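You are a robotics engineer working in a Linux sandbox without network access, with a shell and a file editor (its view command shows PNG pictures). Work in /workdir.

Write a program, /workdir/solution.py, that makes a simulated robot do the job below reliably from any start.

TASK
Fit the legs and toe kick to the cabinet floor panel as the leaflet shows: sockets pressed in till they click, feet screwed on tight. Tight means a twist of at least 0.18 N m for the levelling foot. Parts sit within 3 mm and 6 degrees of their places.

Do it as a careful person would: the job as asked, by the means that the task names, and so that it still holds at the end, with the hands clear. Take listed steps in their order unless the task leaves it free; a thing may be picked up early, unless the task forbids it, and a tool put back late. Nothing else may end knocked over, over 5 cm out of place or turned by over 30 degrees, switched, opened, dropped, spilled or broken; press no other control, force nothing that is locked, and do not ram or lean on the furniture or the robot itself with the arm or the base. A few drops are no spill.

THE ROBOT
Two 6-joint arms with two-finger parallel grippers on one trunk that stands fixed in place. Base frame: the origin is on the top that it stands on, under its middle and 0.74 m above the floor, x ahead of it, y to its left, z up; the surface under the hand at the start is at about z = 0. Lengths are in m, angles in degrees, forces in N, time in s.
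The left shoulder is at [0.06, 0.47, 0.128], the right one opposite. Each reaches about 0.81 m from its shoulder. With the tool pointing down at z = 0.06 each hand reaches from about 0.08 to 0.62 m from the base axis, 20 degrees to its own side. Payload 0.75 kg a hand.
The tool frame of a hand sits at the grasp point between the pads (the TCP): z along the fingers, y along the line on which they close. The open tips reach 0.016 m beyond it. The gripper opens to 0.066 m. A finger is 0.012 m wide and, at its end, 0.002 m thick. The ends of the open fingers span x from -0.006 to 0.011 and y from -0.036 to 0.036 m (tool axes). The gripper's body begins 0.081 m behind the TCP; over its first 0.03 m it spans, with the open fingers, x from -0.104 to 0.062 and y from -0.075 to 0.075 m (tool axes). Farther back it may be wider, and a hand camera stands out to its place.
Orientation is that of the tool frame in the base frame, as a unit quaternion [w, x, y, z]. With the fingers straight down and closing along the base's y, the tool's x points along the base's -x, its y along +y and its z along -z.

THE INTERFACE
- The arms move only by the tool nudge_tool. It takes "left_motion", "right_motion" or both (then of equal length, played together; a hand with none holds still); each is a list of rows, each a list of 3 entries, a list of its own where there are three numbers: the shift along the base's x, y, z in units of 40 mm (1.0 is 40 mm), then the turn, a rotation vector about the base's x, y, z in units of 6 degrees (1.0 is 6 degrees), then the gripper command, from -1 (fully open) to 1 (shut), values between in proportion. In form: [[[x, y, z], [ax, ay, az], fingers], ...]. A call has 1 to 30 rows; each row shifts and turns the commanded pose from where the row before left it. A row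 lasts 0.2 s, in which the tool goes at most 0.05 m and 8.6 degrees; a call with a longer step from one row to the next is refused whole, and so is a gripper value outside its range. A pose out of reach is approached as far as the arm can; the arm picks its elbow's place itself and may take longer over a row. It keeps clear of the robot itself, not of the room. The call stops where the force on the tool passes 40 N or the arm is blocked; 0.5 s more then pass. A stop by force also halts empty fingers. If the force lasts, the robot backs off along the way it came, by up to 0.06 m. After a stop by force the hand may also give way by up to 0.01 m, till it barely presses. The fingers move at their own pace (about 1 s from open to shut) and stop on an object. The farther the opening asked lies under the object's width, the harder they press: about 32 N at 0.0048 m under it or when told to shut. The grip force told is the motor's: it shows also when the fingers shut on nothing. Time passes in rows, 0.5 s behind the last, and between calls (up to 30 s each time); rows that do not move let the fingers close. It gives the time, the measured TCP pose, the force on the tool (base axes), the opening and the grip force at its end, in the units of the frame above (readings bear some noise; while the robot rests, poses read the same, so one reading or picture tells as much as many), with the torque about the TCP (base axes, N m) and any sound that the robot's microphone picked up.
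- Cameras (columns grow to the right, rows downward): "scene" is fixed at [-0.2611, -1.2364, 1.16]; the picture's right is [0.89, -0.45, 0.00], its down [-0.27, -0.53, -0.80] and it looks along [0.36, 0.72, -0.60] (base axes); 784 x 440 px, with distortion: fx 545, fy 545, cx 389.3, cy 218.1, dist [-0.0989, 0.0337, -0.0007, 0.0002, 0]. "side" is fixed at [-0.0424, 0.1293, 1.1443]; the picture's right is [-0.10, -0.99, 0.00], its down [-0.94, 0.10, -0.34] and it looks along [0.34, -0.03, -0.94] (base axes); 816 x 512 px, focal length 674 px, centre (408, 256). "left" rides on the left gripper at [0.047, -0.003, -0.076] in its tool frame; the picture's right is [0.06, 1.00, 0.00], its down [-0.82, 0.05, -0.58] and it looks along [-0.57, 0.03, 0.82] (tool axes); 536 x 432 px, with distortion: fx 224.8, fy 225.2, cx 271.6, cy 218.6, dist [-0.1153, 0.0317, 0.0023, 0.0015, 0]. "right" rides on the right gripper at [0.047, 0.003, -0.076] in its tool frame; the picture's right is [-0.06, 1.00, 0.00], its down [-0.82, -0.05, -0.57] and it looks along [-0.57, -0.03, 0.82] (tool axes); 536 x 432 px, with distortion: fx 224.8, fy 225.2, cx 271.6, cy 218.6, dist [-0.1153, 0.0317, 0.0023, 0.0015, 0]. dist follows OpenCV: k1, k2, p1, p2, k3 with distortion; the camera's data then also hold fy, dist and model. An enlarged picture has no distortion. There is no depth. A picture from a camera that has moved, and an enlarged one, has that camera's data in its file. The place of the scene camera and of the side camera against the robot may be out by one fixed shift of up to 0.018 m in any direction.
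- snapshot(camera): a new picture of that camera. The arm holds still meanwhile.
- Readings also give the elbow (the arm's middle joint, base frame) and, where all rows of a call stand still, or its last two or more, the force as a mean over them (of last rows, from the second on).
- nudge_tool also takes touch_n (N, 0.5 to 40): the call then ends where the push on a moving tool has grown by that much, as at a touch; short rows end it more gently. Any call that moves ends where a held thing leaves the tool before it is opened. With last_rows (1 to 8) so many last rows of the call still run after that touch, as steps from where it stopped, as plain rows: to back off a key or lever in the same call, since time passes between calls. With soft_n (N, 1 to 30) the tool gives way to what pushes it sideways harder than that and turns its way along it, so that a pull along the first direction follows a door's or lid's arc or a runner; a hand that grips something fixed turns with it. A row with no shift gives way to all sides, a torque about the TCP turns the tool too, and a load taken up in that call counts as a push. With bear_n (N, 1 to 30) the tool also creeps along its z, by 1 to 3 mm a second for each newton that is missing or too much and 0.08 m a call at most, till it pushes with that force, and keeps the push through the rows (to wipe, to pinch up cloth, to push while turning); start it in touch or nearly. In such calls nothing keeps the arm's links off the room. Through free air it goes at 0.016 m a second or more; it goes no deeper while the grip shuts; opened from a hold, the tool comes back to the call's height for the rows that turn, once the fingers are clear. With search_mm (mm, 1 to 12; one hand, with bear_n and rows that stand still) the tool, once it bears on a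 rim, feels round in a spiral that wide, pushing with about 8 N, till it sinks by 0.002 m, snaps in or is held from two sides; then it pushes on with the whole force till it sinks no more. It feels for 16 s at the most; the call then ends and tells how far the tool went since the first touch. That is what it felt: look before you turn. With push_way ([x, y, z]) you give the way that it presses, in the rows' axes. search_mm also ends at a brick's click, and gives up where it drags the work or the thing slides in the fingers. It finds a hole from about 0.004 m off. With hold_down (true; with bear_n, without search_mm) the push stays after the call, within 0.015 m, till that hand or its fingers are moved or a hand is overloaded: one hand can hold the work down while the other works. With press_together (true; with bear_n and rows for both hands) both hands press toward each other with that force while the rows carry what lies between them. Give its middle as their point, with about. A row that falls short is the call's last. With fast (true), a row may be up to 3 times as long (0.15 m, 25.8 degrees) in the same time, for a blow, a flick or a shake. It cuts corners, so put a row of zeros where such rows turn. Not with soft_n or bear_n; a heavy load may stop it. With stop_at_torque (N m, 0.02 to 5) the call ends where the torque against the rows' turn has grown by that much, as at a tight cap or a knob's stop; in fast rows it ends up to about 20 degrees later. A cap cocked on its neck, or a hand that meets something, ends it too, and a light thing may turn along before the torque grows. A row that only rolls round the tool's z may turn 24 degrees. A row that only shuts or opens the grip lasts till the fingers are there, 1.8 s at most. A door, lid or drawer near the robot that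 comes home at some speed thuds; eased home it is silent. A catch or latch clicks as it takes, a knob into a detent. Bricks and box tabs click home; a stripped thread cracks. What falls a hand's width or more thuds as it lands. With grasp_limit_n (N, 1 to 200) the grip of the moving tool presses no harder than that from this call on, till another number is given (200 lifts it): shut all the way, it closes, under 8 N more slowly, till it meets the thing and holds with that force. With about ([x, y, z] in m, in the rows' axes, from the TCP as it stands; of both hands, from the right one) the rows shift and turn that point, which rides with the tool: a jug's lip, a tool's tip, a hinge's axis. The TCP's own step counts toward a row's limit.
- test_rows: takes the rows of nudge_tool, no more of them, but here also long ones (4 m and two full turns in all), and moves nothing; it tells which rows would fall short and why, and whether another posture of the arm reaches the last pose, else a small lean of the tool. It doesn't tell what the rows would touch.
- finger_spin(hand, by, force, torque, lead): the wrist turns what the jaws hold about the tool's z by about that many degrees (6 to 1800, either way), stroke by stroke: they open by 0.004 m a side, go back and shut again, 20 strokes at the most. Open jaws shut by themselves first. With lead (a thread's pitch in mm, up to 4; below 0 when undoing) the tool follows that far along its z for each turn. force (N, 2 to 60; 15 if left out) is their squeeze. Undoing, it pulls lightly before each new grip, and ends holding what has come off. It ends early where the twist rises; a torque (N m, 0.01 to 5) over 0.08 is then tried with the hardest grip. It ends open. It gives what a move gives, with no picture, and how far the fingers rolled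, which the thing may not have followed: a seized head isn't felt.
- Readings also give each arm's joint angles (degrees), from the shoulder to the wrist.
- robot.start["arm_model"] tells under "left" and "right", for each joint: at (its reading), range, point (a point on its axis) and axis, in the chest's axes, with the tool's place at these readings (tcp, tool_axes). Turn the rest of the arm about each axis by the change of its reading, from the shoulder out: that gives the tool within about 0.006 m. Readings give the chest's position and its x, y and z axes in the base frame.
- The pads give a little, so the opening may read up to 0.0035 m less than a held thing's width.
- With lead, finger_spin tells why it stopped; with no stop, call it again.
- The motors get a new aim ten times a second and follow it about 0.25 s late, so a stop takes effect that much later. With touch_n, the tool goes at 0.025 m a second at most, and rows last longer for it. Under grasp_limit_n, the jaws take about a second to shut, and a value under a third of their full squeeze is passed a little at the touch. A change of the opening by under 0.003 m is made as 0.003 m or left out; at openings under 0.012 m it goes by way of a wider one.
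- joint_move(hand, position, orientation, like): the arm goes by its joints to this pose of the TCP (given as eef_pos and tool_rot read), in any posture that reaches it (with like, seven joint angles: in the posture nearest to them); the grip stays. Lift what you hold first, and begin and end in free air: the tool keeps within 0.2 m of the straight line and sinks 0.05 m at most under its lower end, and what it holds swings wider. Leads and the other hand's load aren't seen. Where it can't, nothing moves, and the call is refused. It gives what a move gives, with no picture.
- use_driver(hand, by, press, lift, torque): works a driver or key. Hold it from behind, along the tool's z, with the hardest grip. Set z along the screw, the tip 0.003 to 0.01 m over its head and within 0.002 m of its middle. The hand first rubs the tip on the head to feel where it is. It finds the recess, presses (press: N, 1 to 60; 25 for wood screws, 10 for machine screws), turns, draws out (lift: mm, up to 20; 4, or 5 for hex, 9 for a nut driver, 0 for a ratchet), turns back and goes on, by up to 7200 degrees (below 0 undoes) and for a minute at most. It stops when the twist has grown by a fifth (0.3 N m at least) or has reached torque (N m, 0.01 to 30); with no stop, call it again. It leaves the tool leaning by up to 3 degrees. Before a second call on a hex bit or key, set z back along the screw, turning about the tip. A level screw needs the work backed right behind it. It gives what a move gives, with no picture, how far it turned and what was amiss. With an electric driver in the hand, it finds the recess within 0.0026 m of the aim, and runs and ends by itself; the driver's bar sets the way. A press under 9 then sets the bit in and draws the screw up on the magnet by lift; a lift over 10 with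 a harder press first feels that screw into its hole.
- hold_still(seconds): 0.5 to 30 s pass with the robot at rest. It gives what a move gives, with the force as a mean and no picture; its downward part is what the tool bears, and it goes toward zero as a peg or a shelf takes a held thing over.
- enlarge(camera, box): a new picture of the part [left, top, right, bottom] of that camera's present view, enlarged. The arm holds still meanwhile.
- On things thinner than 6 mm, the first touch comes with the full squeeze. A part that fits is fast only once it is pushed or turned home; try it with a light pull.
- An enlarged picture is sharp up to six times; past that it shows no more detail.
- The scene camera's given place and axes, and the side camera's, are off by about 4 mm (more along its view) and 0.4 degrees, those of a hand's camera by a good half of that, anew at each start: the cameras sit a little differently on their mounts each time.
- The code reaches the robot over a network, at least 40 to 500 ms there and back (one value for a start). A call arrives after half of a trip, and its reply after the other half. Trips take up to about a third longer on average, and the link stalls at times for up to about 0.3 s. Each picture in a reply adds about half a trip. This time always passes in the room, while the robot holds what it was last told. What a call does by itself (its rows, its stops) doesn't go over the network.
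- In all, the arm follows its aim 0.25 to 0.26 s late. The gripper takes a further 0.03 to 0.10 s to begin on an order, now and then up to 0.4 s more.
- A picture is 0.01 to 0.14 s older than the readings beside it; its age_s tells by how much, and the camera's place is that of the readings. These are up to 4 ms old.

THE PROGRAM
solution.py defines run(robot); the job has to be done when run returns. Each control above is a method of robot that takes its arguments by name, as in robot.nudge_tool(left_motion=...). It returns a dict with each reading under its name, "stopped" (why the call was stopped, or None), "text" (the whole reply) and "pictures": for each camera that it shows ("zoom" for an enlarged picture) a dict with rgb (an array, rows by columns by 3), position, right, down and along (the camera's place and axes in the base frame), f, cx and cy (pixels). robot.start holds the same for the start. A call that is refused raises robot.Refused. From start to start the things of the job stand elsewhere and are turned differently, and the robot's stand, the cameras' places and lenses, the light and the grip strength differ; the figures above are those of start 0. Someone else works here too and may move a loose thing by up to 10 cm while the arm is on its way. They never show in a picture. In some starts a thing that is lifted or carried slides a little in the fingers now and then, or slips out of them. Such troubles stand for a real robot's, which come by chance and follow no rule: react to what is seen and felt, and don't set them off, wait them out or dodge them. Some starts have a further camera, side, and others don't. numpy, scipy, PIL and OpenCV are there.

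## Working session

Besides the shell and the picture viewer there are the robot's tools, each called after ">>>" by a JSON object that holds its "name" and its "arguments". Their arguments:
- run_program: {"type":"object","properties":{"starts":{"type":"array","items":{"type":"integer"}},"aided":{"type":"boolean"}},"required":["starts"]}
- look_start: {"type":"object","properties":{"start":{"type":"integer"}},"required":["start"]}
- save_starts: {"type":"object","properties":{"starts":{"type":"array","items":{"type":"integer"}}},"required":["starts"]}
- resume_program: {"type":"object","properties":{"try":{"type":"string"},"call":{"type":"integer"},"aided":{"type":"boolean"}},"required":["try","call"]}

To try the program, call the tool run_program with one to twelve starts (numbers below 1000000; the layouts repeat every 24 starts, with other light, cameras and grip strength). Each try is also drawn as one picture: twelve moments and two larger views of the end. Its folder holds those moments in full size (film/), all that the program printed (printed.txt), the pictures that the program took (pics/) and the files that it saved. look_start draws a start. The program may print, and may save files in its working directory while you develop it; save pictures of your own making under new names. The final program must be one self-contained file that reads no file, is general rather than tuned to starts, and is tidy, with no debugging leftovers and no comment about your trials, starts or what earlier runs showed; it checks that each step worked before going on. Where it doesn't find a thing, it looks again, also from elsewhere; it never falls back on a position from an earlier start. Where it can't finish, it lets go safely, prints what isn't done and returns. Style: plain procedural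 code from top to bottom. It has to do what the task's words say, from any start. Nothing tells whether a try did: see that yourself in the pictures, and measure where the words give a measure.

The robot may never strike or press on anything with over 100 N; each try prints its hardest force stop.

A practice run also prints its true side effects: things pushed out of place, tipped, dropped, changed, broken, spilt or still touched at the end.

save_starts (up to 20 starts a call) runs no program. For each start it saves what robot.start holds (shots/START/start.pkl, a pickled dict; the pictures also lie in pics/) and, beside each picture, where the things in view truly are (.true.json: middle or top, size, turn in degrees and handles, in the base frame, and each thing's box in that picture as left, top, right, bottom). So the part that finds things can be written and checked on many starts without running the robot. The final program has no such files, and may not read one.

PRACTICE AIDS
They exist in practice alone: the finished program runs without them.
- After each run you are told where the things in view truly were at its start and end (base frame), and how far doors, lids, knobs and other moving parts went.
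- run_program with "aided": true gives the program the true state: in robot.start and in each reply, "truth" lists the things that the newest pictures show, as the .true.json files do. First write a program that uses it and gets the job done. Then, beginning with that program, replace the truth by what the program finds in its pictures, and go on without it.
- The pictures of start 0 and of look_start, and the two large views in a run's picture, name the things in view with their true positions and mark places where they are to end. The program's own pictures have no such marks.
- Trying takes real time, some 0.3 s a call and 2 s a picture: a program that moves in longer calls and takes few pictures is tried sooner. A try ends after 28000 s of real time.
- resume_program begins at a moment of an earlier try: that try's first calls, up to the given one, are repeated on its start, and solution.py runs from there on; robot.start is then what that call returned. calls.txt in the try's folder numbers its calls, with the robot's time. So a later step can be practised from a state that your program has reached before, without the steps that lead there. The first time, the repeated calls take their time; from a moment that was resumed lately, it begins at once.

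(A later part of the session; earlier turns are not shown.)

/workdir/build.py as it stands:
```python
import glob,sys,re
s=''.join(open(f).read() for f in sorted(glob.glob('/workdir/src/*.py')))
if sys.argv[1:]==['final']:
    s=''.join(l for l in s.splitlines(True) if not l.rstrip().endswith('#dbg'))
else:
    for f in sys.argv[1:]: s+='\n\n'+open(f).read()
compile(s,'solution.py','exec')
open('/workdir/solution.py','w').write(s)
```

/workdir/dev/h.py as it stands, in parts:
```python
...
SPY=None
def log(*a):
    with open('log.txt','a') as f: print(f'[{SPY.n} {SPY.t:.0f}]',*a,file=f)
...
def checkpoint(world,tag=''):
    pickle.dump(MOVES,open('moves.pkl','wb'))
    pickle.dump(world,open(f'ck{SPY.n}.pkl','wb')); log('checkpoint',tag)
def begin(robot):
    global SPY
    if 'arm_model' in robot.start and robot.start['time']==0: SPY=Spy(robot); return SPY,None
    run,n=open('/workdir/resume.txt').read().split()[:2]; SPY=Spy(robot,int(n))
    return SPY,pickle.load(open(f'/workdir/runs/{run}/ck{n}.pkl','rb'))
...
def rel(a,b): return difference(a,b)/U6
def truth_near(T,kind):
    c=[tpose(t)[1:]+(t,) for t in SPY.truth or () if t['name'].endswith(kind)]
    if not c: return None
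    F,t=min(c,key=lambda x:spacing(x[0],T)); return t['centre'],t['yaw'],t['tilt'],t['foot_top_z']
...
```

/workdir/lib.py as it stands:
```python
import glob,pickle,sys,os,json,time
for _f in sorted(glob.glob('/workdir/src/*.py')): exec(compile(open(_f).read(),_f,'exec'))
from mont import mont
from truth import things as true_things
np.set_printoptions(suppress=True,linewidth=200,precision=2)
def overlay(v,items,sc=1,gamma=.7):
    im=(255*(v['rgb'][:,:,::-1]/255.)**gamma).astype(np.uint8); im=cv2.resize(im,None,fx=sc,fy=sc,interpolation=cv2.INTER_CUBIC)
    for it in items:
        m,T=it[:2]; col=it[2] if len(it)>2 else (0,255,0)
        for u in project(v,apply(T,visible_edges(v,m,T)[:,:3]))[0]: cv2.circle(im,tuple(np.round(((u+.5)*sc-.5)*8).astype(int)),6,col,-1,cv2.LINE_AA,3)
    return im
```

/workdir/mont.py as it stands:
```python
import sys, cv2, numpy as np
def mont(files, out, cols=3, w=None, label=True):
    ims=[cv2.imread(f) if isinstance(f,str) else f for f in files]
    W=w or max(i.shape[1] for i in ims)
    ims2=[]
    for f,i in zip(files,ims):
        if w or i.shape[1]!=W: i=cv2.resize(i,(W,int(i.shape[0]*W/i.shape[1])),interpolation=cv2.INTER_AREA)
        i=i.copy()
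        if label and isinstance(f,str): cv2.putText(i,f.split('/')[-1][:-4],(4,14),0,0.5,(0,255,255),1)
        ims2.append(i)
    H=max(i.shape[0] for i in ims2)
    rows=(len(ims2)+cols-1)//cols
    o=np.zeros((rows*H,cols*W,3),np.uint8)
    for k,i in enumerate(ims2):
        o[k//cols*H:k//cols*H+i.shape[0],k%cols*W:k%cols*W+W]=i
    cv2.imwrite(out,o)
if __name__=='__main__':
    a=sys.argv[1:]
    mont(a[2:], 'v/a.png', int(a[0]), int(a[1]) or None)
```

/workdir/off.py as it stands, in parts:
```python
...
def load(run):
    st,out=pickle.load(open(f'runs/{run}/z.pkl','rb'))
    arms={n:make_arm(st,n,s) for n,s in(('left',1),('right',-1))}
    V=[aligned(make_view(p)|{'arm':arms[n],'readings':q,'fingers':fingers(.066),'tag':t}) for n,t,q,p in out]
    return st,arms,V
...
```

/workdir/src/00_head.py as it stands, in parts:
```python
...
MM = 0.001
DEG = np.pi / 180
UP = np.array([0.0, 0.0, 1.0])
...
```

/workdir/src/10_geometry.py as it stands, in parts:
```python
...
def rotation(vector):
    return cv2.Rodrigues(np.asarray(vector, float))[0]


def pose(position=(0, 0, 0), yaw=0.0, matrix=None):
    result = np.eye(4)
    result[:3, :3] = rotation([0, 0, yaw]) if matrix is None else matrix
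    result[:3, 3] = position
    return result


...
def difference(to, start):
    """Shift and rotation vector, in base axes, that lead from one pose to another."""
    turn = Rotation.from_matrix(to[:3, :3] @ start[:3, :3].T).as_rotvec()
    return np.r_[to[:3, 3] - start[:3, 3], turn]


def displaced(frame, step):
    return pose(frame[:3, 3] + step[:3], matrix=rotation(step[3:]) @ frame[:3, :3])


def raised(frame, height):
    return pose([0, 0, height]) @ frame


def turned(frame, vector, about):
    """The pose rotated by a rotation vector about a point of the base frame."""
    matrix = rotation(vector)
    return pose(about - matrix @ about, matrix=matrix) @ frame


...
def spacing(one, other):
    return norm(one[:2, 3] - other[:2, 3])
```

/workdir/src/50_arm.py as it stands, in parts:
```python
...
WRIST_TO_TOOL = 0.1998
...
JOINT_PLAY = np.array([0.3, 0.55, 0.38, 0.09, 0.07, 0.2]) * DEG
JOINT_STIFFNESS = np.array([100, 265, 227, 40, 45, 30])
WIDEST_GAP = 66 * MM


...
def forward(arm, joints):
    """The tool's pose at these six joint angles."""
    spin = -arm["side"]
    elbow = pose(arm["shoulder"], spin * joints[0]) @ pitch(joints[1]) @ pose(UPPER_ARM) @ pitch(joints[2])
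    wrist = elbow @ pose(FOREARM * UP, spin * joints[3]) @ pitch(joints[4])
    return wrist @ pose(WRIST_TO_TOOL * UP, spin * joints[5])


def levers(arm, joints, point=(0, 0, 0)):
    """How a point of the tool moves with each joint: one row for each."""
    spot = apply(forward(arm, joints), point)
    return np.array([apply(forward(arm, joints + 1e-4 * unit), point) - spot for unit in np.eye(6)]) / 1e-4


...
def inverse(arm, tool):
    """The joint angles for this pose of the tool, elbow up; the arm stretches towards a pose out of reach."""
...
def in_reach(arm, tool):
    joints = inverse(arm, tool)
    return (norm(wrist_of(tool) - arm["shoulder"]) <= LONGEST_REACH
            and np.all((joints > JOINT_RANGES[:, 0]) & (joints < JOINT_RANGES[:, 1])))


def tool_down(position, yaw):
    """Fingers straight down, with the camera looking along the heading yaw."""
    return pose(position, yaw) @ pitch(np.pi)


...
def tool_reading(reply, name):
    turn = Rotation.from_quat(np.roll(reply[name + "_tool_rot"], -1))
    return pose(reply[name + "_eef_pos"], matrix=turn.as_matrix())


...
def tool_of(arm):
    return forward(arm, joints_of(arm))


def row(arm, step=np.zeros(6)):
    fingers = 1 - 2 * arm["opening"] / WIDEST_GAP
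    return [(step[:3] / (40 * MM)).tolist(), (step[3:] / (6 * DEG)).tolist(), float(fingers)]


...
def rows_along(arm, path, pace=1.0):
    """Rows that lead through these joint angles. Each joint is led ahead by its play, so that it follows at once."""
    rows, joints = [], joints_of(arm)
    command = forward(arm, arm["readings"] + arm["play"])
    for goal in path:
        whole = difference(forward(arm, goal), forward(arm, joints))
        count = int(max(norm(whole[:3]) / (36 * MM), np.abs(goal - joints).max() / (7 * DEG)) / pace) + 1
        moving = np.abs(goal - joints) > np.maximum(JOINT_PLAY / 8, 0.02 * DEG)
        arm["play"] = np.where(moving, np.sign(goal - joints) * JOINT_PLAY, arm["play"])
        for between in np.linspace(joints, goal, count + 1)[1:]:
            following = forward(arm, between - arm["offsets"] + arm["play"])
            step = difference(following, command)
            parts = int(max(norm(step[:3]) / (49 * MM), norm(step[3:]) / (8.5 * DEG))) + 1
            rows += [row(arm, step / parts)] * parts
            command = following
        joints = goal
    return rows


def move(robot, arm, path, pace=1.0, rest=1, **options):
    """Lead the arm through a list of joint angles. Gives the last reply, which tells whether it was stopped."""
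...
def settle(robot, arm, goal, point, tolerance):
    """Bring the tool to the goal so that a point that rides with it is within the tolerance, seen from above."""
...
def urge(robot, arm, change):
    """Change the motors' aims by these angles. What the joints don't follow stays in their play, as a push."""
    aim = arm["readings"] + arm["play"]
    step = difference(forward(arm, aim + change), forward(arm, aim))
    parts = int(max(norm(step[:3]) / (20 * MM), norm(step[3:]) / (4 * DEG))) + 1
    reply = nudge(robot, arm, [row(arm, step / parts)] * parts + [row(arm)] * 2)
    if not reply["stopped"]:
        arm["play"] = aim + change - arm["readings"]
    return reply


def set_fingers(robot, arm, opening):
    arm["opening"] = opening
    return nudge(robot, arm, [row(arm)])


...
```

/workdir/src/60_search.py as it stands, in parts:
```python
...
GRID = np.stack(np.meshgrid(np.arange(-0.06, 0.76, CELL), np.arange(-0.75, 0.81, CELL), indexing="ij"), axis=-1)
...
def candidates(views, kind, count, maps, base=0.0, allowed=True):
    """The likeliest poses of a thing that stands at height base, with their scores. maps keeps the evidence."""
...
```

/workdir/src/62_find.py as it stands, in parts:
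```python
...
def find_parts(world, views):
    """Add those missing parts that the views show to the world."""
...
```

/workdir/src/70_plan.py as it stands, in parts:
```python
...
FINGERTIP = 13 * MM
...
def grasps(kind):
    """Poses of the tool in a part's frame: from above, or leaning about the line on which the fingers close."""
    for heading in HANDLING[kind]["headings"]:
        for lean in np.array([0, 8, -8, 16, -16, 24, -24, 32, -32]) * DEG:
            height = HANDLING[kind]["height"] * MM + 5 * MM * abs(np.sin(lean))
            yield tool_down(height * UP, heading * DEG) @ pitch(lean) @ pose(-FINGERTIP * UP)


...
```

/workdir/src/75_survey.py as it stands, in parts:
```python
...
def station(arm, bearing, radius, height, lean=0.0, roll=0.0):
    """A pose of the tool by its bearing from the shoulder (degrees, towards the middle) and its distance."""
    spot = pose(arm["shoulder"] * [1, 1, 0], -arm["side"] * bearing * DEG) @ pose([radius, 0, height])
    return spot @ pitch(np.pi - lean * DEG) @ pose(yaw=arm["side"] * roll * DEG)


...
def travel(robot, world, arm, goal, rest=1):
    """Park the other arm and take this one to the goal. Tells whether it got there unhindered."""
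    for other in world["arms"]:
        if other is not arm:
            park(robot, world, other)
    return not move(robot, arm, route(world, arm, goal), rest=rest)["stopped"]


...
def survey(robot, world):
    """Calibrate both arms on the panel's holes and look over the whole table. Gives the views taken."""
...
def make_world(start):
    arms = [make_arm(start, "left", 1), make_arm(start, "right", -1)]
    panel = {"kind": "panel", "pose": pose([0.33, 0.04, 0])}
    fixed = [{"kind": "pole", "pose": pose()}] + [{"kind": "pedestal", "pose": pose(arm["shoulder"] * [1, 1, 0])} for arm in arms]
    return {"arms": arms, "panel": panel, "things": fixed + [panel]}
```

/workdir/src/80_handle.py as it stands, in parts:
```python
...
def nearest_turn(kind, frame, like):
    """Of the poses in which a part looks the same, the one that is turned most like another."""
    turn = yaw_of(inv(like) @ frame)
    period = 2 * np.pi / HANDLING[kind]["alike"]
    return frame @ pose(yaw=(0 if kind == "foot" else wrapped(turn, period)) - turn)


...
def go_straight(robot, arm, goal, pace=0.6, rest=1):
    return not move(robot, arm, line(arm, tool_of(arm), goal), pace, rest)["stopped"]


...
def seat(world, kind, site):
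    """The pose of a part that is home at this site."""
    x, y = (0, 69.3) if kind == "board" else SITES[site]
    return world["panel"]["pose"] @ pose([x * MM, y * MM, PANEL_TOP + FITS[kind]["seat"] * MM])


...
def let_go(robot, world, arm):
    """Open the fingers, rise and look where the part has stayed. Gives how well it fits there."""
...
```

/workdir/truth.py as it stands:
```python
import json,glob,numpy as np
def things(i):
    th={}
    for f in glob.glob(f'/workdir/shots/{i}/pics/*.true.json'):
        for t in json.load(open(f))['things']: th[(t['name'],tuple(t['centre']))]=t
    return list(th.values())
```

```bash
cd /workdir && cat > dev/e8.py <<'E'
_nudge=nudge
CMD={}; REC=[]
def nudge(robot,arm,rows,**o):
    r=_nudge(robot,arm,rows,**o); n=arm['name']
    if r['stopped']: CMD[n]=tool_reading(r,n)
    else:
        for a,b,_ in rows: CMD[n]=displaced(CMD[n],np.r_[np.array(a)*40*MM,np.array(b)*6*DEG])
    REC.append((SPY.n,n,arm['readings'],CMD[n],arm['play'].copy(),np.r_[r.get(n+'_mean force',r[n+'_ft_force']),r[n+'_ft_torque']],len(rows),r['stopped'],r['text']))
    pickle.dump(REC,open('rec.pkl','wb'))
    return r
def run(robot):
    robot,_=begin(robot); world=make_world(robot.start)
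    for a in world['arms']: CMD[a['name']]=tool_down(robot.start[a['name']+'_eef_pos'],0); log(robot.start[a['name']+'_eef_pos'],robot.start[a['name']+'_tool_rot'])
    views,S=survey(robot,world)
    world['things'].append({'kind':'leaflet','pose':candidates(views,'leaflet',1,{},0,(GRID[...,0]>.48)&(GRID[...,0]<.65))[0][0]})
    find_parts(world,views)
    rng=np.random.default_rng(0)
    for arm in world['arms']:
        for k in range(14):
            T=station(arm,rng.uniform(10,55),rng.uniform(.25,.55),.2,rng.uniform(-10,15),rng.uniform(-120,120))
            if not in_reach(arm,T): continue
            travel(robot,world,arm,T,rest=2); go_straight(robot,arm,raised(T,-.04),rest=2)
    checkpoint(world)
E
python build.py dev/h.py dev/e8.py
```

```text
(no output)
```

>>> {"name": "run_program", "arguments": {"starts": [21,2], "aided": true}}

```text
start 21: the program ran to its end; ended at 347 s after 126 calls; force stops 0; side effects: none; picture: runs/022_start21/film.png
truly, at the start (base frame, m): cabinet floor panel middle [0.319, -0.066, 0.009], turned 166.0 degrees; square leg middle [0.51, -0.32, 0.044], turned -12.0 degrees; square leg middle [0.29, -0.52, 0.044], turned -124.0 degrees; square leg middle [0.567, -0.36, 0.044], turned -127.0 degrees; square leg middle [0.232, -0.312, 0.044], turned 103.0 degrees; toe kick clip middle [0.15, 0.255, 0.015], turned -73.0 degrees; toe kick clip middle [0.609, 0.227, 0.015], turned -169.0 degrees; toe kick board middle [0.38, 0.37, 0.056], turned 0.0 degrees; leg socket middle [0.256, 0.189, 0.018], turned -91.0 degrees; levelling foot middle [0.487, -0.436, 0.018], turned -2.0 degrees; leg socket middle [0.23, 0.454, 0.018], turned 160.0 degrees; levelling foot middle [0.211, -0.556, 0.018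], turned 72.0 degrees; leg socket middle [0.394, 0.206, 0.018], turned -89.0 degrees; levelling foot middle [0.021, -0.175, 0.018], turned -96.0 degrees; leg socket middle [0.06, 0.153, 0.018], turned -15.0 degrees; levelling foot middle [0.302, -0.363, 0.018], turned 103.0 degrees
truly, at the end (base frame, m): cabinet floor panel middle [0.319, -0.066, 0.009], turned 166.0 degrees; square leg middle [0.51, -0.32, 0.044], turned -12.0 degrees; square leg middle [0.29, -0.52, 0.044], turned -124.0 degrees; square leg middle [0.567, -0.36, 0.044], turned -127.0 degrees; square leg middle [0.232, -0.312, 0.044], turned 103.0 degrees; toe kick clip middle [0.15, 0.255, 0.015], turned -73.0 degrees; toe kick clip middle [0.609, 0.227, 0.015], turned -169.0 degrees; toe kick board middle [0.38, 0.37, 0.056], turned 0.0 degrees; leg socket middle [0.256, 0.189, 0.018], turned -91.0 degrees; levelling foot middle [0.487, -0.436, 0.018], turned -2.0 degrees; leg socket middle [0.23, 0.454, 0.018], turned 160.0 degrees; levelling foot middle [0.211, -0.556, 0.018], turned 72.0 degrees; leg socket middle [0.394, 0.206, 0.018], turned -89.0 degrees; levelling foot middle [0.021, -0.175, 0.018], turned -96.0 degrees; leg socket middle [0.06, 0.153, 0.018], turned -15.0 degrees; levelling foot middle [0.302, -0.363, 0.018], turned 103.0 degrees

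start 2: the program ran to its end; ended at 315 s after 127 calls; force stops 0; side effects: none; picture: runs/022_start2/film.png
truly, at the start (base frame, m): cabinet floor panel middle [0.317, -0.07, 0.009], turned -178.0 degrees; square leg middle [0.301, -0.5, 0.044], turned 141.0 degrees; square leg middle [0.435, -0.367, 0.044], turned -103.0 degrees; square leg middle [0.271, -0.278, 0.044], turned -10.0 degrees; square leg middle [0.139, -0.327, 0.044], turned -108.0 degrees; toe kick clip middle [0.487, 0.143, 0.015], turned -18.0 degrees; toe kick clip middle [0.605, 0.237, 0.015], turned 70.0 degrees; toe kick board middle [0.401, 0.467, 0.046], turned 35.0 degrees; leg socket middle [0.189, 0.192, 0.018], turned -88.0 degrees; levelling foot middle [0.551, -0.417, 0.018], turned -10.0 degrees; leg socket middle [0.197, 0.311, 0.018], turned 42.0 degrees; levelling foot middle [0.427, -0.48, 0.018], turned 68.0 degrees; leg socket middle [0.333, 0.149, 0.018], turned 61.0 degrees; levelling foot middle [0.448, -0.294, 0.018], turned 108.0 degrees; leg socket middle [0.358, 0.28, 0.018], turned -117.0 degrees; levelling foot middle [0.289, -0.409, 0.018], turned -144.0 degrees
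truly, at the end (base frame, m): cabinet floor panel middle [0.317, -0.07, 0.009], turned -178.0 degrees; square leg middle [0.301, -0.5, 0.044], turned 141.0 degrees; square leg middle [0.435, -0.367, 0.044], turned -103.0 degrees; square leg middle [0.271, -0.278, 0.044], turned -10.0 degrees; square leg middle [0.139, -0.327, 0.044], turned -108.0 degrees; toe kick clip middle [0.487, 0.143, 0.015], turned -18.0 degrees; toe kick clip middle [0.605, 0.237, 0.015], turned 70.0 degrees; toe kick board middle [0.401, 0.467, 0.046], turned 35.0 degrees; leg socket middle [0.189, 0.192, 0.018], turned -88.0 degrees; levelling foot middle [0.551, -0.417, 0.018], turned -10.0 degrees; leg socket middle [0.197, 0.311, 0.018], turned 42.0 degrees; levelling foot middle [0.427, -0.48, 0.018], turned 68.0 degrees; leg socket middle [0.333, 0.149, 0.018], turned 61.0 degrees; levelling foot middle [0.448, -0.294, 0.018], turned 108.0 degrees; leg socket middle [0.358, 0.28, 0.018], turned -117.0 degrees; levelling foot middle [0.289, -0.409, 0.018], turned -144.0 degrees
```

```bash
cd /workdir && head -2 runs/022_start2*/log.txt; cat > an7.py <<'E'
from lib import *
np.set_printoptions(precision=2,formatter={'float':lambda x:f'{x:5.2f}'})
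U6=np.array([MM]*3+[DEG]*3)
def feats(nom,q):
    # gravity levers of: tool point, wrist, elbow
    T=forward(nom,q)
    a=levers(nom,q,[0,0,-.11])[:,2]; w=levers(nom,q,[0,0,-WRIST_TO_TOOL])[:,2]
    return a,w
for run in ('022_start21','022_start2'):
  R=pickle.load(open(f'runs/{run}/rec.pkl','rb')); w=pickle.load(open(sorted(glob.glob(f'runs/{run}/ck*.pkl'))[0],'rb'))
  print([r[-1][:200] for r in R if 'reach' in r[-1] or 'short' in r[-1]][:3])
  for arm in w['arms']:
    nom=arm|{'shoulder':arm['given_shoulder']}
    rec=[r for r in R if r[1]==arm['name'] and r[6]<30]
    E=np.array([inverse(nom,r[3])-r[2]-r[4] for r in rec])/DEG
    print(run,arm['name'],len(rec),'mean',E.mean(0),'sd',E.std(0))
    if run=='022_start21' and arm['name']=='left':
        for r,e in zip(rec,E): print('  ',r[0],(r[2]/DEG).round(),e,difference(r[3],forward(nom,r[2]+r[4]))/U6)
E
python an7.py
```

```text
==> runs/022_start2/log.txt <==
[0 0] [0.3465, 0.0631, 0.2111] [-0.006, 0.003, 1.0, 0.009]
[0 0] [0.2993, -0.2933, 0.3349] [-0.007, -0.001, 1.0, -0.006]

==> runs/022_start21/log.txt <==
[0 0] [0.3516, 0.0352, 0.2139] [-0.003, 0.004, 1.0, 0.004]
[0 0] [0.4281, -0.3171, 0.2121] [-0.009, -0.002, 1.0, -0.003]
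[]
022_start21 left 42 mean [-0.03 -0.39  1.18 -0.23 -1.61  0.75] sd [ 0.34  0.63  0.92  0.74  0.83  0.66]
   2 [57.00  1.00 86.00  1.00 75.00 -0.00] [ 0.45 -0.29  0.90 -0.75 -1.72  0.84] [ 0.54 -2.36 -1.67 -0.68 -0.99  0.39]
   6 [75.00 15.00 78.00 -22.00 80.00 62.00] [-0.15  0.02  0.22 -0.17 -0.74  0.93] [ 1.92 -1.16 -0.97 -0.74 -0.24  0.71]
   8 [62.00  6.00 106.00 -0.00 33.00 -2.00] [ 0.35  0.30  0.32 -1.98 -1.69  2.59] [ 2.03 -2.73 -1.22 -0.83 -0.80  0.94]
   10 [62.00 -6.00 113.00  4.00 36.00 -60.00] [-0.13 -0.26  1.53 -1.81 -3.31  2.29] [ 5.51  0.51 -2.10 -1.55 -1.26  1.56]
   12 [88.00 13.00 86.00 -37.00 68.00 -74.00] [ 0.18 -0.79  2.02 -1.99 -2.49  2.85] [ 1.53 -1.02 -0.57 -2.32 -1.06  0.20]
   15 [75.00 -1.00 77.00 -2.00 110.00 92.00] [-0.30 -1.17  2.41  0.49 -2.01  0.20] [-0.41  1.92 -5.55 -0.86  0.23  0.33]
   17 [52.00 -4.00 81.00 -2.00 106.00 91.00] [-0.36 -0.78  2.20  0.58 -1.84  0.36] [-0.56  0.90 -6.94 -0.67  0.14  0.53]
   19 [29.00 -4.00 81.00 -2.00 106.00 92.00] [-0.33 -1.05  1.83  0.60 -1.61 -0.15] [-1.75  0.80 -3.60 -0.91 -0.44  0.01]
   21 [ 6.00 -5.00 81.00 -2.00 106.00 91.00] [-0.39 -0.53  2.02  0.43 -1.50  0.04] [-0.93  0.83 -7.36 -0.40  0.03  0.28]
   23 [-18.00 -5.00 82.00 -2.00 107.00 92.00] [-0.50 -0.46  1.54  0.58 -1.43 -0.33] [-0.33  0.84 -5.41 -0.44 -0.49 -0.00]
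   25 [-41.00 -10.00 87.00 -3.00 106.00 90.00] [-0.51 -0.00  1.52  0.63 -1.41  0.25] [ 0.66  1.23 -7.79 -0.50 -0.32  0.57]
   28 [-19.00 16.00 60.00 -2.00 94.00  1.00] [ 0.26 -1.05  1.79 -0.86 -1.72  0.85] [-0.96  0.60 -0.48  0.99 -0.74  0.71]
   30 [10.00 16.00 59.00 -2.00 94.00  2.00] [-0.01 -1.31  2.81 -0.80 -2.32  0.66] [-0.87  3.07 -3.77  0.50 -0.95  0.75]
   32 [38.00 16.00 59.00 -2.00 93.00  1.00] [ 0.17 -0.86  2.18 -0.76 -1.93  1.44] [ 0.57  1.23 -4.08 -0.06 -0.82  1.34]
   34 [ 0.00 -11.00 91.00 -2.00 103.00  2.00] [ 0.26 -0.25  1.94 -0.73 -1.90  0.40] [ 0.90  1.26 -8.62  0.75 -0.23  0.17]
   68 [39.00  2.00 95.00 -3.00 97.00 117.00] [-0.52 -0.27  1.08  0.77 -1.53  0.43] [ 0.43 -0.03 -4.63 -0.98 -0.15  0.98]
   69 [39.00  2.00 101.00 -2.00 90.00 118.00] [-0.51 -0.37  1.32  0.70 -2.03 -0.04] [ 0.58  0.05 -5.25 -1.22 -0.41  0.58]
   71 [47.00 35.00 44.00 -2.00 101.00 -53.00] [ 0.25 -2.36  3.84 -0.74 -3.48  0.62] [-0.08  0.61  1.50 -0.97 -1.94  0.31]
   72 [47.00 31.00 59.00 -2.00 89.00 -54.00] [ 0.25 -1.89  2.46 -0.85 -2.97  1.19] [ 1.08 -0.09  4.19 -1.26 -2.25  0.80]
   74 [35.00 32.00 47.00 -3.00 97.00 120.00] [-0.45 -0.62  1.67  1.05 -2.20  0.66] [ 2.32 -1.02 -2.96 -1.55 -0.38  0.84]
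   75 [35.00 29.00 63.00 -2.00 81.00 121.00] [-0.39 -1.10  1.26  0.81 -1.71  0.36] [ 1.03  0.19  3.50 -1.59 -0.81  0.73]
   76 [48.00 -25.00 118.00 -1.00 81.00 78.00] [-0.82  0.71  0.94  0.59 -1.44 -0.13] [ 2.70 -0.73 -7.81 -0.23  0.57  0.71]
   77 [48.00 -22.00 126.00 -2.00 72.00 79.00] [-0.38  0.65  0.63  0.30 -1.56  0.30] [ 2.13 -1.53 -5.82 -0.44  0.05  0.70]
   78 [49.00 13.00 79.00 -2.00 94.00 20.00] [-0.42 -0.31  0.65 -0.34 -0.86  0.50] [ 3.24  2.58 -1.26 -0.15 -0.65  0.87]
   79 [49.00 13.00 86.00 -2.00 87.00 20.00] [ 0.14 -0.41  1.08 -0.59 -1.51  0.82] [ 1.09  0.45 -2.77 -0.21 -1.07  0.52]
   80 [10.00 -18.00 113.00 -1.00 81.00 -36.00] [ 0.60 -0.21  1.64 -0.97 -2.30  1.59] [ 1.23  0.22 -7.29  0.68 -1.04  0.82]
   81 [11.00 -16.00 121.00 -2.00 72.00 -34.00] [ 0.61  0.03  1.12 -1.04 -2.07  1.50] [ 1.87 -0.02 -5.46  0.68 -1.14  0.49]
   83 [37.00 -7.00 106.00 -1.00 72.00 -115.00] [ 0.03 -0.98  1.81 -0.38 -3.15  0.39] [ 2.21 -0.45 -2.34 -1.18 -2.02  0.23]
   84 [38.00 -7.00 112.00 -2.00 63.00 -114.00] [-0.05 -0.71  1.70 -0.38 -3.29  0.71] [ 2.80 -0.64 -2.96 -1.30 -1.93  0.50]
   85 [41.00 14.00 78.00 -3.00 87.00 28.00] [ 0.11 -0.08  0.18 -0.36 -0.55  0.95] [ 1.14 -0.50 -0.27 -0.08 -0.60  0.79]
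   86 [41.00 13.00 87.00 -3.00 77.00 28.00] [ 0.14 -0.17  0.41 -0.35 -0.97  0.85] [ 1.25 -0.92 -0.63 -0.30 -0.76  0.61]
   87 [16.00 19.00 69.00 -3.00 91.00 47.00] [ 0.20 -0.09 -0.06 -0.24 -0.38  0.89] [ 1.19 -1.11  1.08  0.07 -0.62  0.68]
   88 [16.00 20.00 76.00 -3.00 85.00 48.00] [ 0.10 -0.01  0.05 -0.11 -0.72  0.48] [ 2.11 -1.05 -0.18 -0.09 -0.70  0.33]
   89 [32.00 23.00 65.00 -2.00 82.00 36.00] [-0.05 -0.24 -0.07 -0.23 -0.38  0.37] [ 1.73  0.39  2.85 -0.24 -0.69  0.41]
   90 [32.00 23.00 73.00 -2.00 75.00 35.00] [-0.07 -0.08 -0.48 -0.32 -0.18  0.92] [ 3.01  0.09  3.59 -0.27 -0.74  0.93]
   91 [36.00 -6.00 101.00 -3.00 83.00 40.00] [ 0.03  0.32  0.45 -0.14 -0.90  0.99] [ 1.65 -0.81 -4.14 -0.02 -0.20  0.90]
   92 [36.00 -4.00 108.00 -3.00 74.00 40.00] [ 0.04  0.54 -0.02 -0.13 -0.68  1.05] [ 2.30 -1.42 -2.98 -0.03 -0.23  0.95]
   93 [14.00 23.00 66.00 -3.00 86.00 65.00] [ 0.18 -0.35  0.22  0.03 -0.56  0.63] [ 0.44 -1.76  2.02 -0.26 -0.68  0.43]
   94 [14.00 22.00 74.00 -3.00 78.00 64.00] [ 0.22 -0.09 -0.23  0.18 -0.48  0.50] [ 1.88 -3.04  2.22 -0.42 -0.74  0.26]
   95 [50.00 -16.00 110.00 -3.00 90.00 85.00] [-0.08  0.11  1.17  0.24 -1.33  0.72] [-0.25 -0.48 -6.72 -0.19  0.10  0.76]
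   96 [50.00 -15.00 119.00 -2.00 81.00 86.00] [-0.12  0.51  0.49  0.37 -1.25  0.22] [ 0.80 -2.11 -5.03 -0.42  0.10  0.40]
   97 [-0.00 -10.00 91.00 -1.00 103.00  2.00] [ 0.62 -0.25  1.00 -0.87 -1.35  0.80] [ 1.34 -0.17 -3.94  0.93 -0.62  0.25]
022_start21 right 45 mean [ 0.07 -1.11  1.44 -0.05 -1.82  0.31] sd [ 0.17  0.51  0.57  0.20  0.30  0.26]
[]
022_start2 left 43 mean [ 0.10 -0.68  1.60 -0.05 -2.18  0.68] sd [ 0.26  0.60  0.73  0.27  0.47  0.36]
022_start2 right 45 mean [-0.03 -0.62  0.12  0.08 -0.98  0.25] sd [ 0.26  0.43  0.50  0.22  0.34  0.31]
```

```bash
cd /workdir && cat > an7.py <<'E'
from lib import *
np.set_printoptions(precision=2,formatter={'float':lambda x:f'{x:5.2f}'})
U6=np.array([MM]*3+[DEG]*3)
S={'022_start21':([-0.003, 0.004, 1.0, 0.004],[-0.009, -0.002, 1.0, -0.003]),'022_start2':([-0.006, 0.003, 1.0, 0.009],[-0.007, -0.001, 1.0, -0.006])}
for run in ('022_start21','022_start2'):
  R=pickle.load(open(f'runs/{run}/rec.pkl','rb')); w=pickle.load(open(sorted(glob.glob(f'runs/{run}/ck*.pkl'))[0],'rb'))
  for arm,quat in zip(w['arms'],S[run]):
    nom=arm|{'shoulder':arm['given_shoulder']}
    rec=[r for r in R if r[1]==arm['name'] and r[6]<30]
    D0=tool_down([0,0,0],0)
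    M0=pose(matrix=Rotation.from_quat(np.roll(quat,-1)).as_matrix())
    A=np.array([levers(nom,r[2],[0,0,-.11])[:,2] for r in rec]); W=np.array([levers(nom,r[2],[0,0,-WRIST_TO_TOOL])[:,2] for r in rec])
    Cx=np.array([levers(nom,r[2],[.1,0,-.11])[:,2] for r in rec])-A
    def res(x):
        E=[]
        for r in rec:
            T=pose(r[3][:3,3]+x[:3],matrix=r[3][:3,:3]@D0[:3,:3].T@rotation(x[3:6])@D0[:3,:3])
            E.append(inverse(nom,T)-r[2]-r[4])
        E=np.array(E)
        E[:,1]-=x[6]*A[:,1]; E[:,2]-=x[7]*A[:,2]; E[:,3]-=x[8]*A[:,3]; E[:,4]-=x[9]*A[:,4]
        return E/DEG
    s=least_squares(lambda x:res(x).ravel(),np.zeros(10),x_scale=.01)
    print(run,arm['name'],'anchor',s.x[:6]/U6,'meas',difference(M0,D0)[3:]/DEG,'sag',s.x[6:]/DEG,'res',res(s.x).std(0),res(s.x).mean(0))
    E=res(s.x); print(np.corrcoef(E.T)[2], [np.polyfit([r[4][j]/JOINT_PLAY[j] for r in rec],E[:,j],1)[0].round(2) for j in range(6)])
E
python an7.py
```

```text
022_start21 left anchor [-0.31 -0.68 11.54 -0.82 -0.56 -0.54] meas [ 0.46  0.34 -0.46] sag [ 1.99  2.10  6.55  3.24] res [ 0.21  0.26  0.34  0.12  0.28  0.27] [ 0.01  0.01  0.00  0.04  0.03  0.00]
[-0.16 -0.50  1.00 -0.14 -0.86 -0.16] [np.float64(-0.09), np.float64(-0.05), np.float64(0.05), np.float64(-0.05), np.float64(0.08), np.float64(0.03)]
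022_start21 right anchor [ 1.01  0.05  8.31  0.12 -0.05  0.22] meas [-0.34  1.03  0.23] sag [ 2.16  1.81  1.05  2.68] res [ 0.16  0.20  0.23  0.17  0.15  0.21] [-0.01  0.02  0.00 -0.00 -0.05  0.00]
[-0.03 -0.61  1.00  0.20 -0.70 -0.10] [np.float64(-0.11), np.float64(0.01), np.float64(0.12), np.float64(-0.07), np.float64(0.04), np.float64(0.0)]
022_start2 left anchor [ 0.44  0.27 11.39 -0.28 -0.07 -0.49] meas [ 1.03  0.69 -0.34] sag [ 1.94  1.91  2.60  4.37] res [ 0.27  0.37  0.49  0.16  0.32  0.30] [-0.02  0.02  0.00  0.08 -0.05 -0.00]
[-0.17 -0.77  1.00 -0.03 -0.79  0.04] [np.float64(-0.12), np.float64(-0.1), np.float64(0.04), np.float64(-0.06), np.float64(0.03), np.float64(0.02)]
022_start2 right anchor [-2.30 -1.39  5.16 -0.04  0.12  0.22] meas [-0.69  0.80  0.11] sag [ 2.77  0.74 -1.12  7.28] res [ 0.22  0.30  0.42  0.16  0.29  0.26] [-0.03  0.02 -0.00  0.03 -0.07  0.00]
[ 0.18 -0.74  1.00 -0.01 -0.70  0.19] [np.float64(-0.12), np.float64(-0.05), np.float64(0.04), np.float64(-0.07), np.float64(0.0), np.float64(0.06)]
```

```bash
cd /workdir && python - <<'E'
s=open('src/50_arm.py').read()
s=s.replace('''WIDEST_GAP = 66 * MM
''','''JOINT_SAG = np.array([0, 2.1, 1.9, 3.0, 3.5, 0]) * DEG
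WIDEST_GAP = 66 * MM
''')
s=s.replace('''def row(arm, step''','''def command_for(arm, readings, play):
    """The commanded pose at which the joints rest at these readings: ahead by their play, and above by their sag."""
    return forward(arm, readings + play + JOINT_SAG * levers(arm, readings, -0.11 * UP)[:, 2])


def row(arm, step''')
s=s.replace('command = forward(arm, arm["readings"] + arm["play"])','command = command_for(arm, arm["readings"], arm["play"])')
s=s.replace('following = forward(arm, between - arm["offsets"] + arm["play"])','following = command_for(arm, between - arm["offsets"], arm["play"])')
s=s.replace('''    step = difference(forward(arm, aim + change), forward(arm, aim))
''','''    step = difference(*(command_for(arm, arm["readings"], arm["play"] + more) for more in (change, 0)))
''')
open('src/50_arm.py','w').write(s)
E
cat > dev/e7.py <<'E'
PITCH=3*MM
def stroke_path(arm,start,centre,angle,push=0):
    return [inverse(arm,raised(turned(start,-t*UP,centre),-PITCH*t/(2*np.pi)-push)) for t in np.linspace(0,angle,int(abs(angle)/(6.5*DEG))+2)[1:]]
def run(robot):
    robot,world=begin(robot)
    arm=[a for a in world['arms'] if a['load'] is not None][0]; th=arm['load']; n=arm['name']
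    site=min(range(4),key=lambda i:spacing(seat(world,'foot',i),th['pose']))
    place=nearest_turn('foot',seat(world,'foot',site),th['pose'])
    hold=th['hold']
    def show(r,tag=''): log(tag,rel(tool_of(arm)@hold,place),np.array(r[n+'_ft_force']),np.array(r[n+'_ft_torque']),arm['play']/DEG,round(arm['readings'][5]/DEG,1),round(arm['gap']/MM,1))
    for h in (19,13,8):
        go_straight(robot,arm,raised(place,h*MM)@inv(hold),rest=2); show(SPY.last,'down')
    let_go(robot,world,arm); log('set on',rel(th['pose'],place),truth_near(th['pose'],'foot'))
    checkpoint(world,'on')
    grasp=next(grasps('foot')); hold=inv(grasp)
    yaw=min(np.arange(0,360,2)*DEG,key=lambda y:abs(inverse(arm,place@pose(yaw=y)@grasp)[5]+150*DEG))
    begin_=place@pose(yaw=yaw); height=9.2*MM; total=0
    move(robot,arm,[inverse(arm,raised(begin_,height+30*MM)@grasp)])
    for stroke in range(5):
        goal=raised(begin_,height)@grasp
        move(robot,arm,[inverse(arm,goal)],rest=2); settle(robot,arm,goal,FINGERTIP*UP,1*MM); show(SPY.last,'open')
        show(set_fingers(robot,arm,0),'grip')
        if stroke==3: checkpoint(world,'last')
        for piece in range(3 if stroke<3 else 30):
            q=arm['readings'][5]
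            r=move(robot,arm,stroke_path(arm,tool_of(arm),place[:3,3],(100 if stroke<3 else 10)*DEG,2*MM*(stroke+piece==0)),pace=1 if stroke<3 else .3,rest=2,stop_at_torque=.3)
            total+=arm['readings'][5]-q; height=9.2*MM-total/2/np.pi*PITCH
            show(r,f'turn {total/DEG:.0f}')
            if r['stopped']: break
        if r['stopped']: break
        set_fingers(robot,arm,.066)
    for k in range(6):
        r=urge(robot,arm,np.array([0,0,0,0,0,.5*DEG])); show(r,'more')
    urge(robot,arm,-arm['play'])
    arm['load']=th; th['hold']=hold
    let_go(robot,world,arm); log(rel(th['pose'],place),truth_near(th['pose'],'foot'))
E
echo "018_start12 424" > resume.txt; python build.py dev/h.py dev/e7.py
```

```text
(no output)
```

>>> {"name": "resume_program", "arguments": {"try": "018_start12", "call": 424, "aided": true}}

```text
start 12: the program ran to its end; ended at 855 s after 69 calls; force stops 0; side effects: none; picture: runs/023_start12/film.png
truly, at the start (base frame, m): cabinet floor panel middle [0.378, 0.046, 0.009], turned -89.0 degrees; square leg middle [0.119, -0.212, 0.044], turned -106.0 degrees; square leg middle [0.437, -0.233, 0.044], turned -72.0 degrees; square leg middle [0.18, -0.051, 0.044], turned 76.0 degrees; square leg middle [0.397, -0.179, 0.044], turned 0.0 degrees; toe kick clip middle [0.121, 0.148, 0.015], turned 148.0 degrees; toe kick clip middle [0.533, 0.318, 0.015], turned -27.0 degrees; toe kick board middle [0.38, 0.47, 0.056], turned 0.0 degrees; leg socket middle [0.054, 0.254, 0.018], turned -173.0 degrees; levelling foot middle [0.378, -0.378, 0.018], turned 25.0 degrees; leg socket middle [0.231, 0.279, 0.018], turned -86.0 degrees; levelling foot middle [0.204, -0.317, 0.018], turned -162.0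 degrees; leg socket middle [0.373, 0.361, 0.018], turned 110.0 degrees; levelling foot middle [0.284, -0.195, 0.018], turned -101.0 degrees; leg socket middle [0.324, 0.577, 0.018], turned 115.0 degrees; levelling foot middle [0.579, -0.357, 0.018], turned -176.0 degrees
truly, at the end (base frame, m): cabinet floor panel middle [0.376, 0.043, 0.009], turned -88.0 degrees; square leg middle [0.282, -0.085, 0.068], turned -88.0 degrees; square leg middle [0.385, 0.168, 0.068], turned -89.0 degrees; square leg middle [0.275, 0.166, 0.068], turned 92.0 degrees; square leg middle [0.391, -0.081, 0.068], turned 1.0 degrees; toe kick clip middle [0.397, 0.168, 0.059], turned -89.0 degrees; toe kick clip middle [0.404, -0.082, 0.059], turned -89.0 degrees; toe kick board middle [0.435, 0.044, 0.064], turned -89.0 degrees; leg socket middle [0.282, -0.084, 0.027], turned -178.0 degrees; levelling foot middle [0.378, -0.378, 0.018], turned 25.0 degrees; leg socket middle [0.275, 0.166, 0.027], turned -88.0 degrees; levelling foot middle [0.391, -0.081, 0.108], turned -160.0 degrees; leg socket middle [0.385, 0.168, 0.027], turned 92.0 degrees; levelling foot middle [0.284, -0.195, 0.018], turned -101.0 degrees; leg socket middle [0.392, -0.081, 0.027], turned 91.0 degrees; levelling foot middle [0.579, -0.357, 0.018], turned -176.0 degrees
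```

```bash
cd /workdir && cut -c1-300 runs/023*/log.txt | sed 's/  */ /g' | grep -v "call nudge_tool {'stop_at_torque': 0.3} | $"
```

```text
[425 697] down [-0.36 -0.58 18.92 0.1 0.14 0.47] [6.2 4.4 3.1] [-0.12 0.01 0.07] [ 0.3 0.55 0.1 -0.09 0.04 0.2 ] 3.0 51.4
[426 698] down [-0.53 -0.29 15.23 0.01 -0.07 -0.08] [3. 3. 3.7] [-0.02 0.13 0.13] [ 0.25 0.55 0.38 -0.05 -0.07 0.08] 3.7 51.4
[427 700] down [ 0.29 0.17 8.87 0.28 -0.11 -0.07] [4.8 6.3 7.9] [-0.28 0.14 -0.06] [-0.24 0.55 0.17 -0. 0.07 -0.2 ] 3.6 51.4
[430 702] set on [ 0.89 0.57 8.87 0.06 0.36 -0.75] ([0.393, -0.08, 0.117], -159.0, 0, [0.099, 0.135])
[430 702] checkpoint on
[432 709] settle [-0.57 0.61 3.8 ] [0.32 0.08 0.03] [-0.3 -0.55 0.38 0.09 -0.07 -0.2 ]
[433 710] settle [0.43 0.91 0.32] [0.2 0.04 0.01] [-0.3 -0.43 -0.38 0.09 0.07 -0.2 ]
[434 712] settle [-0.43 -0.98 -2.28] [-0.31 0.33 -0. ] [-0.3 -0.37 0.02 0.05 -0.07 -0.2 ]
[435 713] settle [-0.32 -1.5 -2.3 ] [-0.4 0.28 -0. ] [-0.3 0.55 0.38 0.04 0.07 -0.2 ]
[436 714] settle [-0.17 -0.78 -1.25] [-0.25 0.17 0.03] [-0.3 0.55 0.38 -0.09 0.07 -0.2 ]
[436 714] open [ 0.25 0.9 10.45 0.29 0.32 -162.03] [0.5 1. 2.5] [ 0.09 0.01 -0.1 ] [-0.3 0.55 0.38 -0.09 0.07 -0.2 ] -149.5 65.9
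[437 715] grip [ -0.33 -0.92 10.37 -0.17 -0.06 -162.02] [-1.8 -1.1 3.4] [ 0.01 0.16 -0.07] [-0.3 0.55 0.38 -0.09 0.07 -0.2 ] -149.6 51.4
[438 720] turn 100 [-0.28 0.93 9.79 0.06 -0.31 98.41] [-4.9 -3.6 2.3] [0.07 0.05 0.16] [-0.3 0.55 0.38 -0.03 -0.07 0.2 ] -49.9 51.4
[439 724] turn 200 [ 1.29 1.32 8.78 -0.01 -0.08 -1.74] [5.6 7.1 9.3] [-0.06 0.21 0.14] [-0.26 0.31 0.38 -0.09 -0.02 0.2 ] 50.2 51.4
[440 728] turn 300 [ 1.42 -1.21 7.56 0.53 0.72 -101.95] [-0.7 0.6 6.3] [ 0.07 -0.08 0.11] [ 0.02 0.55 -0.38 -0.09 0.07 0.2 ] 149.9 51.4
[443 740] settle [0.93 3.45 5.25] [ 0.05 -0.9 -0.05] [ 0.3 0.55 -0.38 -0.09 0.07 -0.2 ]
[444 742] settle [-1.63 2.9 0.82] [-0.04 -0.29 -0.07] [ 0.3 0.55 -0.38 -0.09 0.07 0.2 ]
[445 743] settle [-0.14 -1.08 0.7 ] [-0.17 0.35 -0.09] [ 0.17 0.55 -0.38 0.07 0.07 0.14]
[446 744] settle [ 0.35 0.3 -0.59] [0.29 0.22 0.39] [ 0.15 0.51 -0.06 -0.06 -0.07 -0.2 ]
[446 744] open [ -0.25 -0.44 7.29 0.24 -0.46 -162.39] [ -9.4 -11.6 -2.6] [0.09 0. 0.12] [ 0.15 0.51 -0.06 -0.06 -0.07 -0.2 ] -149.0 65.9
[447 746] grip [ 0.42 0.25 7.2 0.47 -0.26 -162.39] [4.1 3.9 6.2] [-0.28 0.22 0.04] [ 0.15 0.51 -0.06 -0.06 -0.07 -0.2 ] -149.0 51.1
[448 750] turn 400 [ 0.29 0.52 7.13 -0.43 0.28 97.55] [-7.2 -9. -0.8] [ 0.15 -0.17 0.18] [-0.06 0.44 -0.12 0.09 -0. 0.2 ] -48.9 51.1
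[449 754] turn 499 [ 1.13 0.83 5.51 -0.16 0.19 -2.52] [8.7 8.3 7.6] [-0.17 0.17 0.15] [-0.22 0.18 0.38 0.09 -0.02 0.2 ] 50.9 51.1
[450 758] turn 599 [ 0.52 -0.76 4.74 0.9 0.66 -102.39] [-4.7 -5.6 -1.5] [ 0.34 -0.18 0.17] [-0.17 0.55 0.38 -0.09 0.07 0.2 ] 150.5 51.1
[453 770] settle [ 2.19 -0.06 -2.4 ] [ 0.09 -0.15 -0.01] [ 0.13 0.55 -0.38 -0.09 -0.07 -0.2 ]
[454 771] settle [ 0.59 -0.72 -0.3 ] [-0.04 0.23 -0.42] [-0.3 0.55 0.22 0.06 0.07 0.04]
[454 771] open [ -0.48 0.74 4.51 0.33 0. -161.58] [0. 0.3 3.5] [ 0.01 0.06 -0.01] [-0.3 0.55 0.22 0.06 0.07 0.04] -149.8 65.9
[455 773] grip [ -0.38 0.33 3.95 0.15 0.04 -161.58] [5. 5.8 7.8] [-0.25 0.16 0.06] [-0.3 0.55 0.22 0.06 0.07 0.04] -149.9 51.1
[456 777] turn 699 [ 0.59 1.26 3.3 0.14 -0.28 98.72] [1.8 2.5 4.9] [0.05 0.04 0.14] [-0.25 0.55 0.08 -0.09 0.07 0.2 ] -50.3 51.1
[457 781] turn 799 [ 2.16 -0.52 2.57 0.67 -0.28 -1.7 ] [2.7 4.2 7.3] [-0.13 0.28 0.17] [ 0.04 0.55 -0.38 -0.09 0.07 0.2 ] 49.8 51.1
[458 786] turn 899 [ -0.42 -2.36 2.14 1.36 0.38 -101.46] [-4.9 -5.7 -5.3] [ 0.26 -0.21 0.14] [ 0.3 0.55 -0.38 -0.09 0.07 0.2 ] 149.7 51.1
[461 797] settle [ 1.31 0.67 -4.09] [0.03 0.19 0.12] [ 0.17 0.55 -0.38 0.07 0.07 -0.2 ]
[462 798] settle [-1.28 -1.13 -3.27] [-0.52 0.65 0.01] [-0.3 0.55 -0.38 0.09 0.07 -0.2 ]
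[463 799] settle [-0.59 -0.06 0.24] [-0.17 -0.02 -0.03] [-0.2 0.54 -0.38 -0.04 0.07 -0.06]
[463 799] open [ 0.58 0.14 1.47 0.01 0.24 -161.96] [-1.7 -1.9 1. ] [ 0.15 -0.02 -0.13] [-0.2 0.54 -0.38 -0.04 0.07 -0.06] -149.7 65.9
[464 801] grip [ -0.46 -1.39 -1.48 -0.8 -0.39 -161.9 ] [2.9 3.1 5.4] [-0.31 0.11 -0.09] [-0.2 0.54 -0.38 -0.04 0.07 -0.06] -149.8 51.4
[464 801] checkpoint last
[465 804] turn 908 [ -0.91 -1.32 -1.52 -1.02 -0.31 -171.66] [0.4 0.5 4.9] [-0.14 -0.14 0.15] [-0.18 0.52 0.38 0.01 -0.07 0.2 ] -140.1 51.4
[466 806] turn 918 [ -1.13 -0.98 -1.71 1.28 0.19 178.26] [5.9 7.2 7.8] [-0.29 -0.01 0.18] [-0.14 0.43 0.38 -0.02 -0.07 0.2 ] -130.1 51.4
[467 808] turn 928 [ -1.5 -0.93 -1.93 1.34 0.24 168.25] [1.3 0.9 4.4] [-0.18 -0.05 0.15] [-0.15 0.35 0.38 0.09 -0.07 0.2 ] -120.1 51.4
[468 811] turn 938 [ -1.73 -0.56 -2.05 1.53 -0.03 158.03] [2.1 2.9 6.8] [-0.24 0.03 0.18] [-0.07 0.35 0.37 -0.09 -0.06 0.2 ] -110.0 51.4
[469 813] turn 948 [ -1.89 -0.37 -2.04 1.29 -0.53 147.9 ] [ 8.2 8. 10.1] [-0.4 0.16 0.19] [-0.06 0.55 -0.19 0.07 0.07 0.2 ] -99.9 51.4
[470 815] turn 958 [ -1.95 -0.17 -2.1 1.41 -0.7 137.91] [4. 3.7 7.9] [-0.05 0.05 0.12] [ 0.03 0.55 0.34 -0.09 -0.06 0.2 ] -90.0 51.4
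[471 817] turn 968 [ -1.95 0.08 -1.79 1.32 -1.07 128. ] [ 9.9 11.3 6.1] [-0.09 -0.02 0.15] [ 0.08 -0.32 0.06 -0.09 0.07 0.2 ] -80.1 51.4
[472 820] turn 978 [ -2.1 0.11 -1.59 1.34 -1.62 118.15] [10.9 13.2 4.9] [ 0. -0.1 0.15] [ 0.3 -0.1 -0.33 -0.09 0.07 0.2 ] -70.3 51.4
[473 822] turn 988 [ -2.07 0.14 -1.6 1.41 -1.7 108.14] [11.2 11.8 2. ] [ 0.12 -0.2 0.16] [ 0.3 -0.49 0.29 -0.09 -0.04 0.2 ] -60.3 51.4
[474 824] turn 998 [-1.93 0.12 -1.72 1.51 -1.93 97.82] [12.2 12.6 3.5] [-0.01 -0.05 0.14] [ 0.3 -0.36 0.04 -0.09 0.07 0.2 ] -50.0 51.4
[475 826] turn 1008 [-1.81 -0.03 -1.71 1.64 -2.09 88.19] [13.4 12.5 2.9] [ 0.12 -0.18 0.14] [ 0.3 -0.39 0.12 -0.09 0.07 0.2 ] -40.4 51.4
[476 829] turn 1018 [-1.65 -0.86 -1.79 1.57 -1.9 77.93] [12.1 12.5 2.9] [ 0.1 -0.16 0.15] [ 0.3 -0.55 0.38 -0.09 -0.07 0.2 ] -30.1 51.4
[477 831] turn 1028 [-1.83 -1.01 -1.69 1.8 -2.1 67.93] [11.2 11. 3.3] [ 0.1 -0.07 0.14] [ 0.3 -0.27 -0.06 -0.09 0.07 0.2 ] -20.1 51.4
[478 833] turn 1039 [-2.96 -2.13 -1.65 1.35 -2.05 57.9 ] [5.2 4.2 1.3] [ 0.27 -0.23 0.15] [ 0.25 -0.09 0.11 0.07 -0.07 0.2 ] -9.7 51.4
[479 835] turn 1049 [-3.41 -2.09 -1.73 1.12 -2.01 47.98] [8.4 7.5 3.9] [ 0.12 -0.1 0.14] [ 0.3 -0.09 0.11 -0.09 -0.07 0.2 ] 0.5 51.4
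[480 837] turn 1059 [-3.88 -1.7 -1.72 1.17 -1.95 38.13] [ 2.2 0.3 -2.3] [ 0.26 -0.2 0.22] [ 0.3 -0.01 -0.38 -0.09 0.07 0.2 ] 10.5 51.4
[481 840] turn 1069 [-4.2 -1.6 -1.53 1.23 -1.88 28.43] [ 3. -0.2 0.6] [ 0.08 -0.01 0.32] [ 0.3 0.55 -0.38 -0.09 0.07 0.2 ] 20.3 51.4
[482 842] turn 1079 [-4.66 -0.88 -1.78 1.19 -1.96 18.5 ] [ 0.6 -3.4 1.7] [ 0.14 -0.07 0.46] [ 0.3 0.55 -0.38 -0.09 0.07 0.2 ] 30.5 51.4
[483 844] call nudge_tool {'stop_at_torque': 0.3} | stopped in row 5 (right hand): the torque grew by the amount asked; the commanded pose is now the measured one
[483 844] turn 1083 [-5.02 -0.56 -1.52 0.81 -2.27 14.7 ] [2. 1.2 0. ] [-0.07 0.09 0.14] [0. 0. 0. 0. 0. 0.] 34.7 51.4
[484 845] more [-4.87 -0.49 -1.62 0.83 -2.31 14.8 ] [4.2 3.4 2.7] [-0.11 0.23 0.27] [ 0.01 0.01 -0.03 0. 0.07 0.6 ] 34.6 51.4
[485 846] more [-4.87 -0.4 -1.62 0.85 -2.32 14.5 ] [2.2 2. 0.9] [-0.02 0.16 0.45] [ 0. 0. -0.02 0. 0.08 0.8 ] 34.9 51.4
[486 848] more [-4.68 -0.4 -1.52 0.87 -2.34 14.09] [2.9 1.1 0.9] [-0.02 0.2 0.55] [ 0.02 0. -0.01 0.01 0.09 0.9 ] 35.3 51.4
[487 849] more [-4.45 -0.36 -1.43 0.86 -2.44 13.83] [-3.3 -4.8 -2.5] [0.05 0.2 0.65] [-0.01 0.03 -0.03 0.1 0.16 1.1 ] 35.6 51.4
[488 850] more [-4.8 -0.54 -1.12 0.79 -2.35 13.44] [ -6.6 -10.4 -5.7] [ 0.3 -0.11 0.7 ] [-0.02 0.01 0.06 0.09 -0.03 1.2 ] 36.0 51.4
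[489 851] more [-4.05 -0.08 -1.11 0.88 -2.55 12.67] [4.2 3. 1.2] [-0.04 0.19 0.7 ] [-0.04 0. 0.06 0.19 0.17 0.9 ] 36.8 51.4
[493 855] [-1. -0.26 0.75 0.87 -1.81 13.19] ([0.391, -0.081, 0.108], -160.0, 0, [0.09, 0.126])
```

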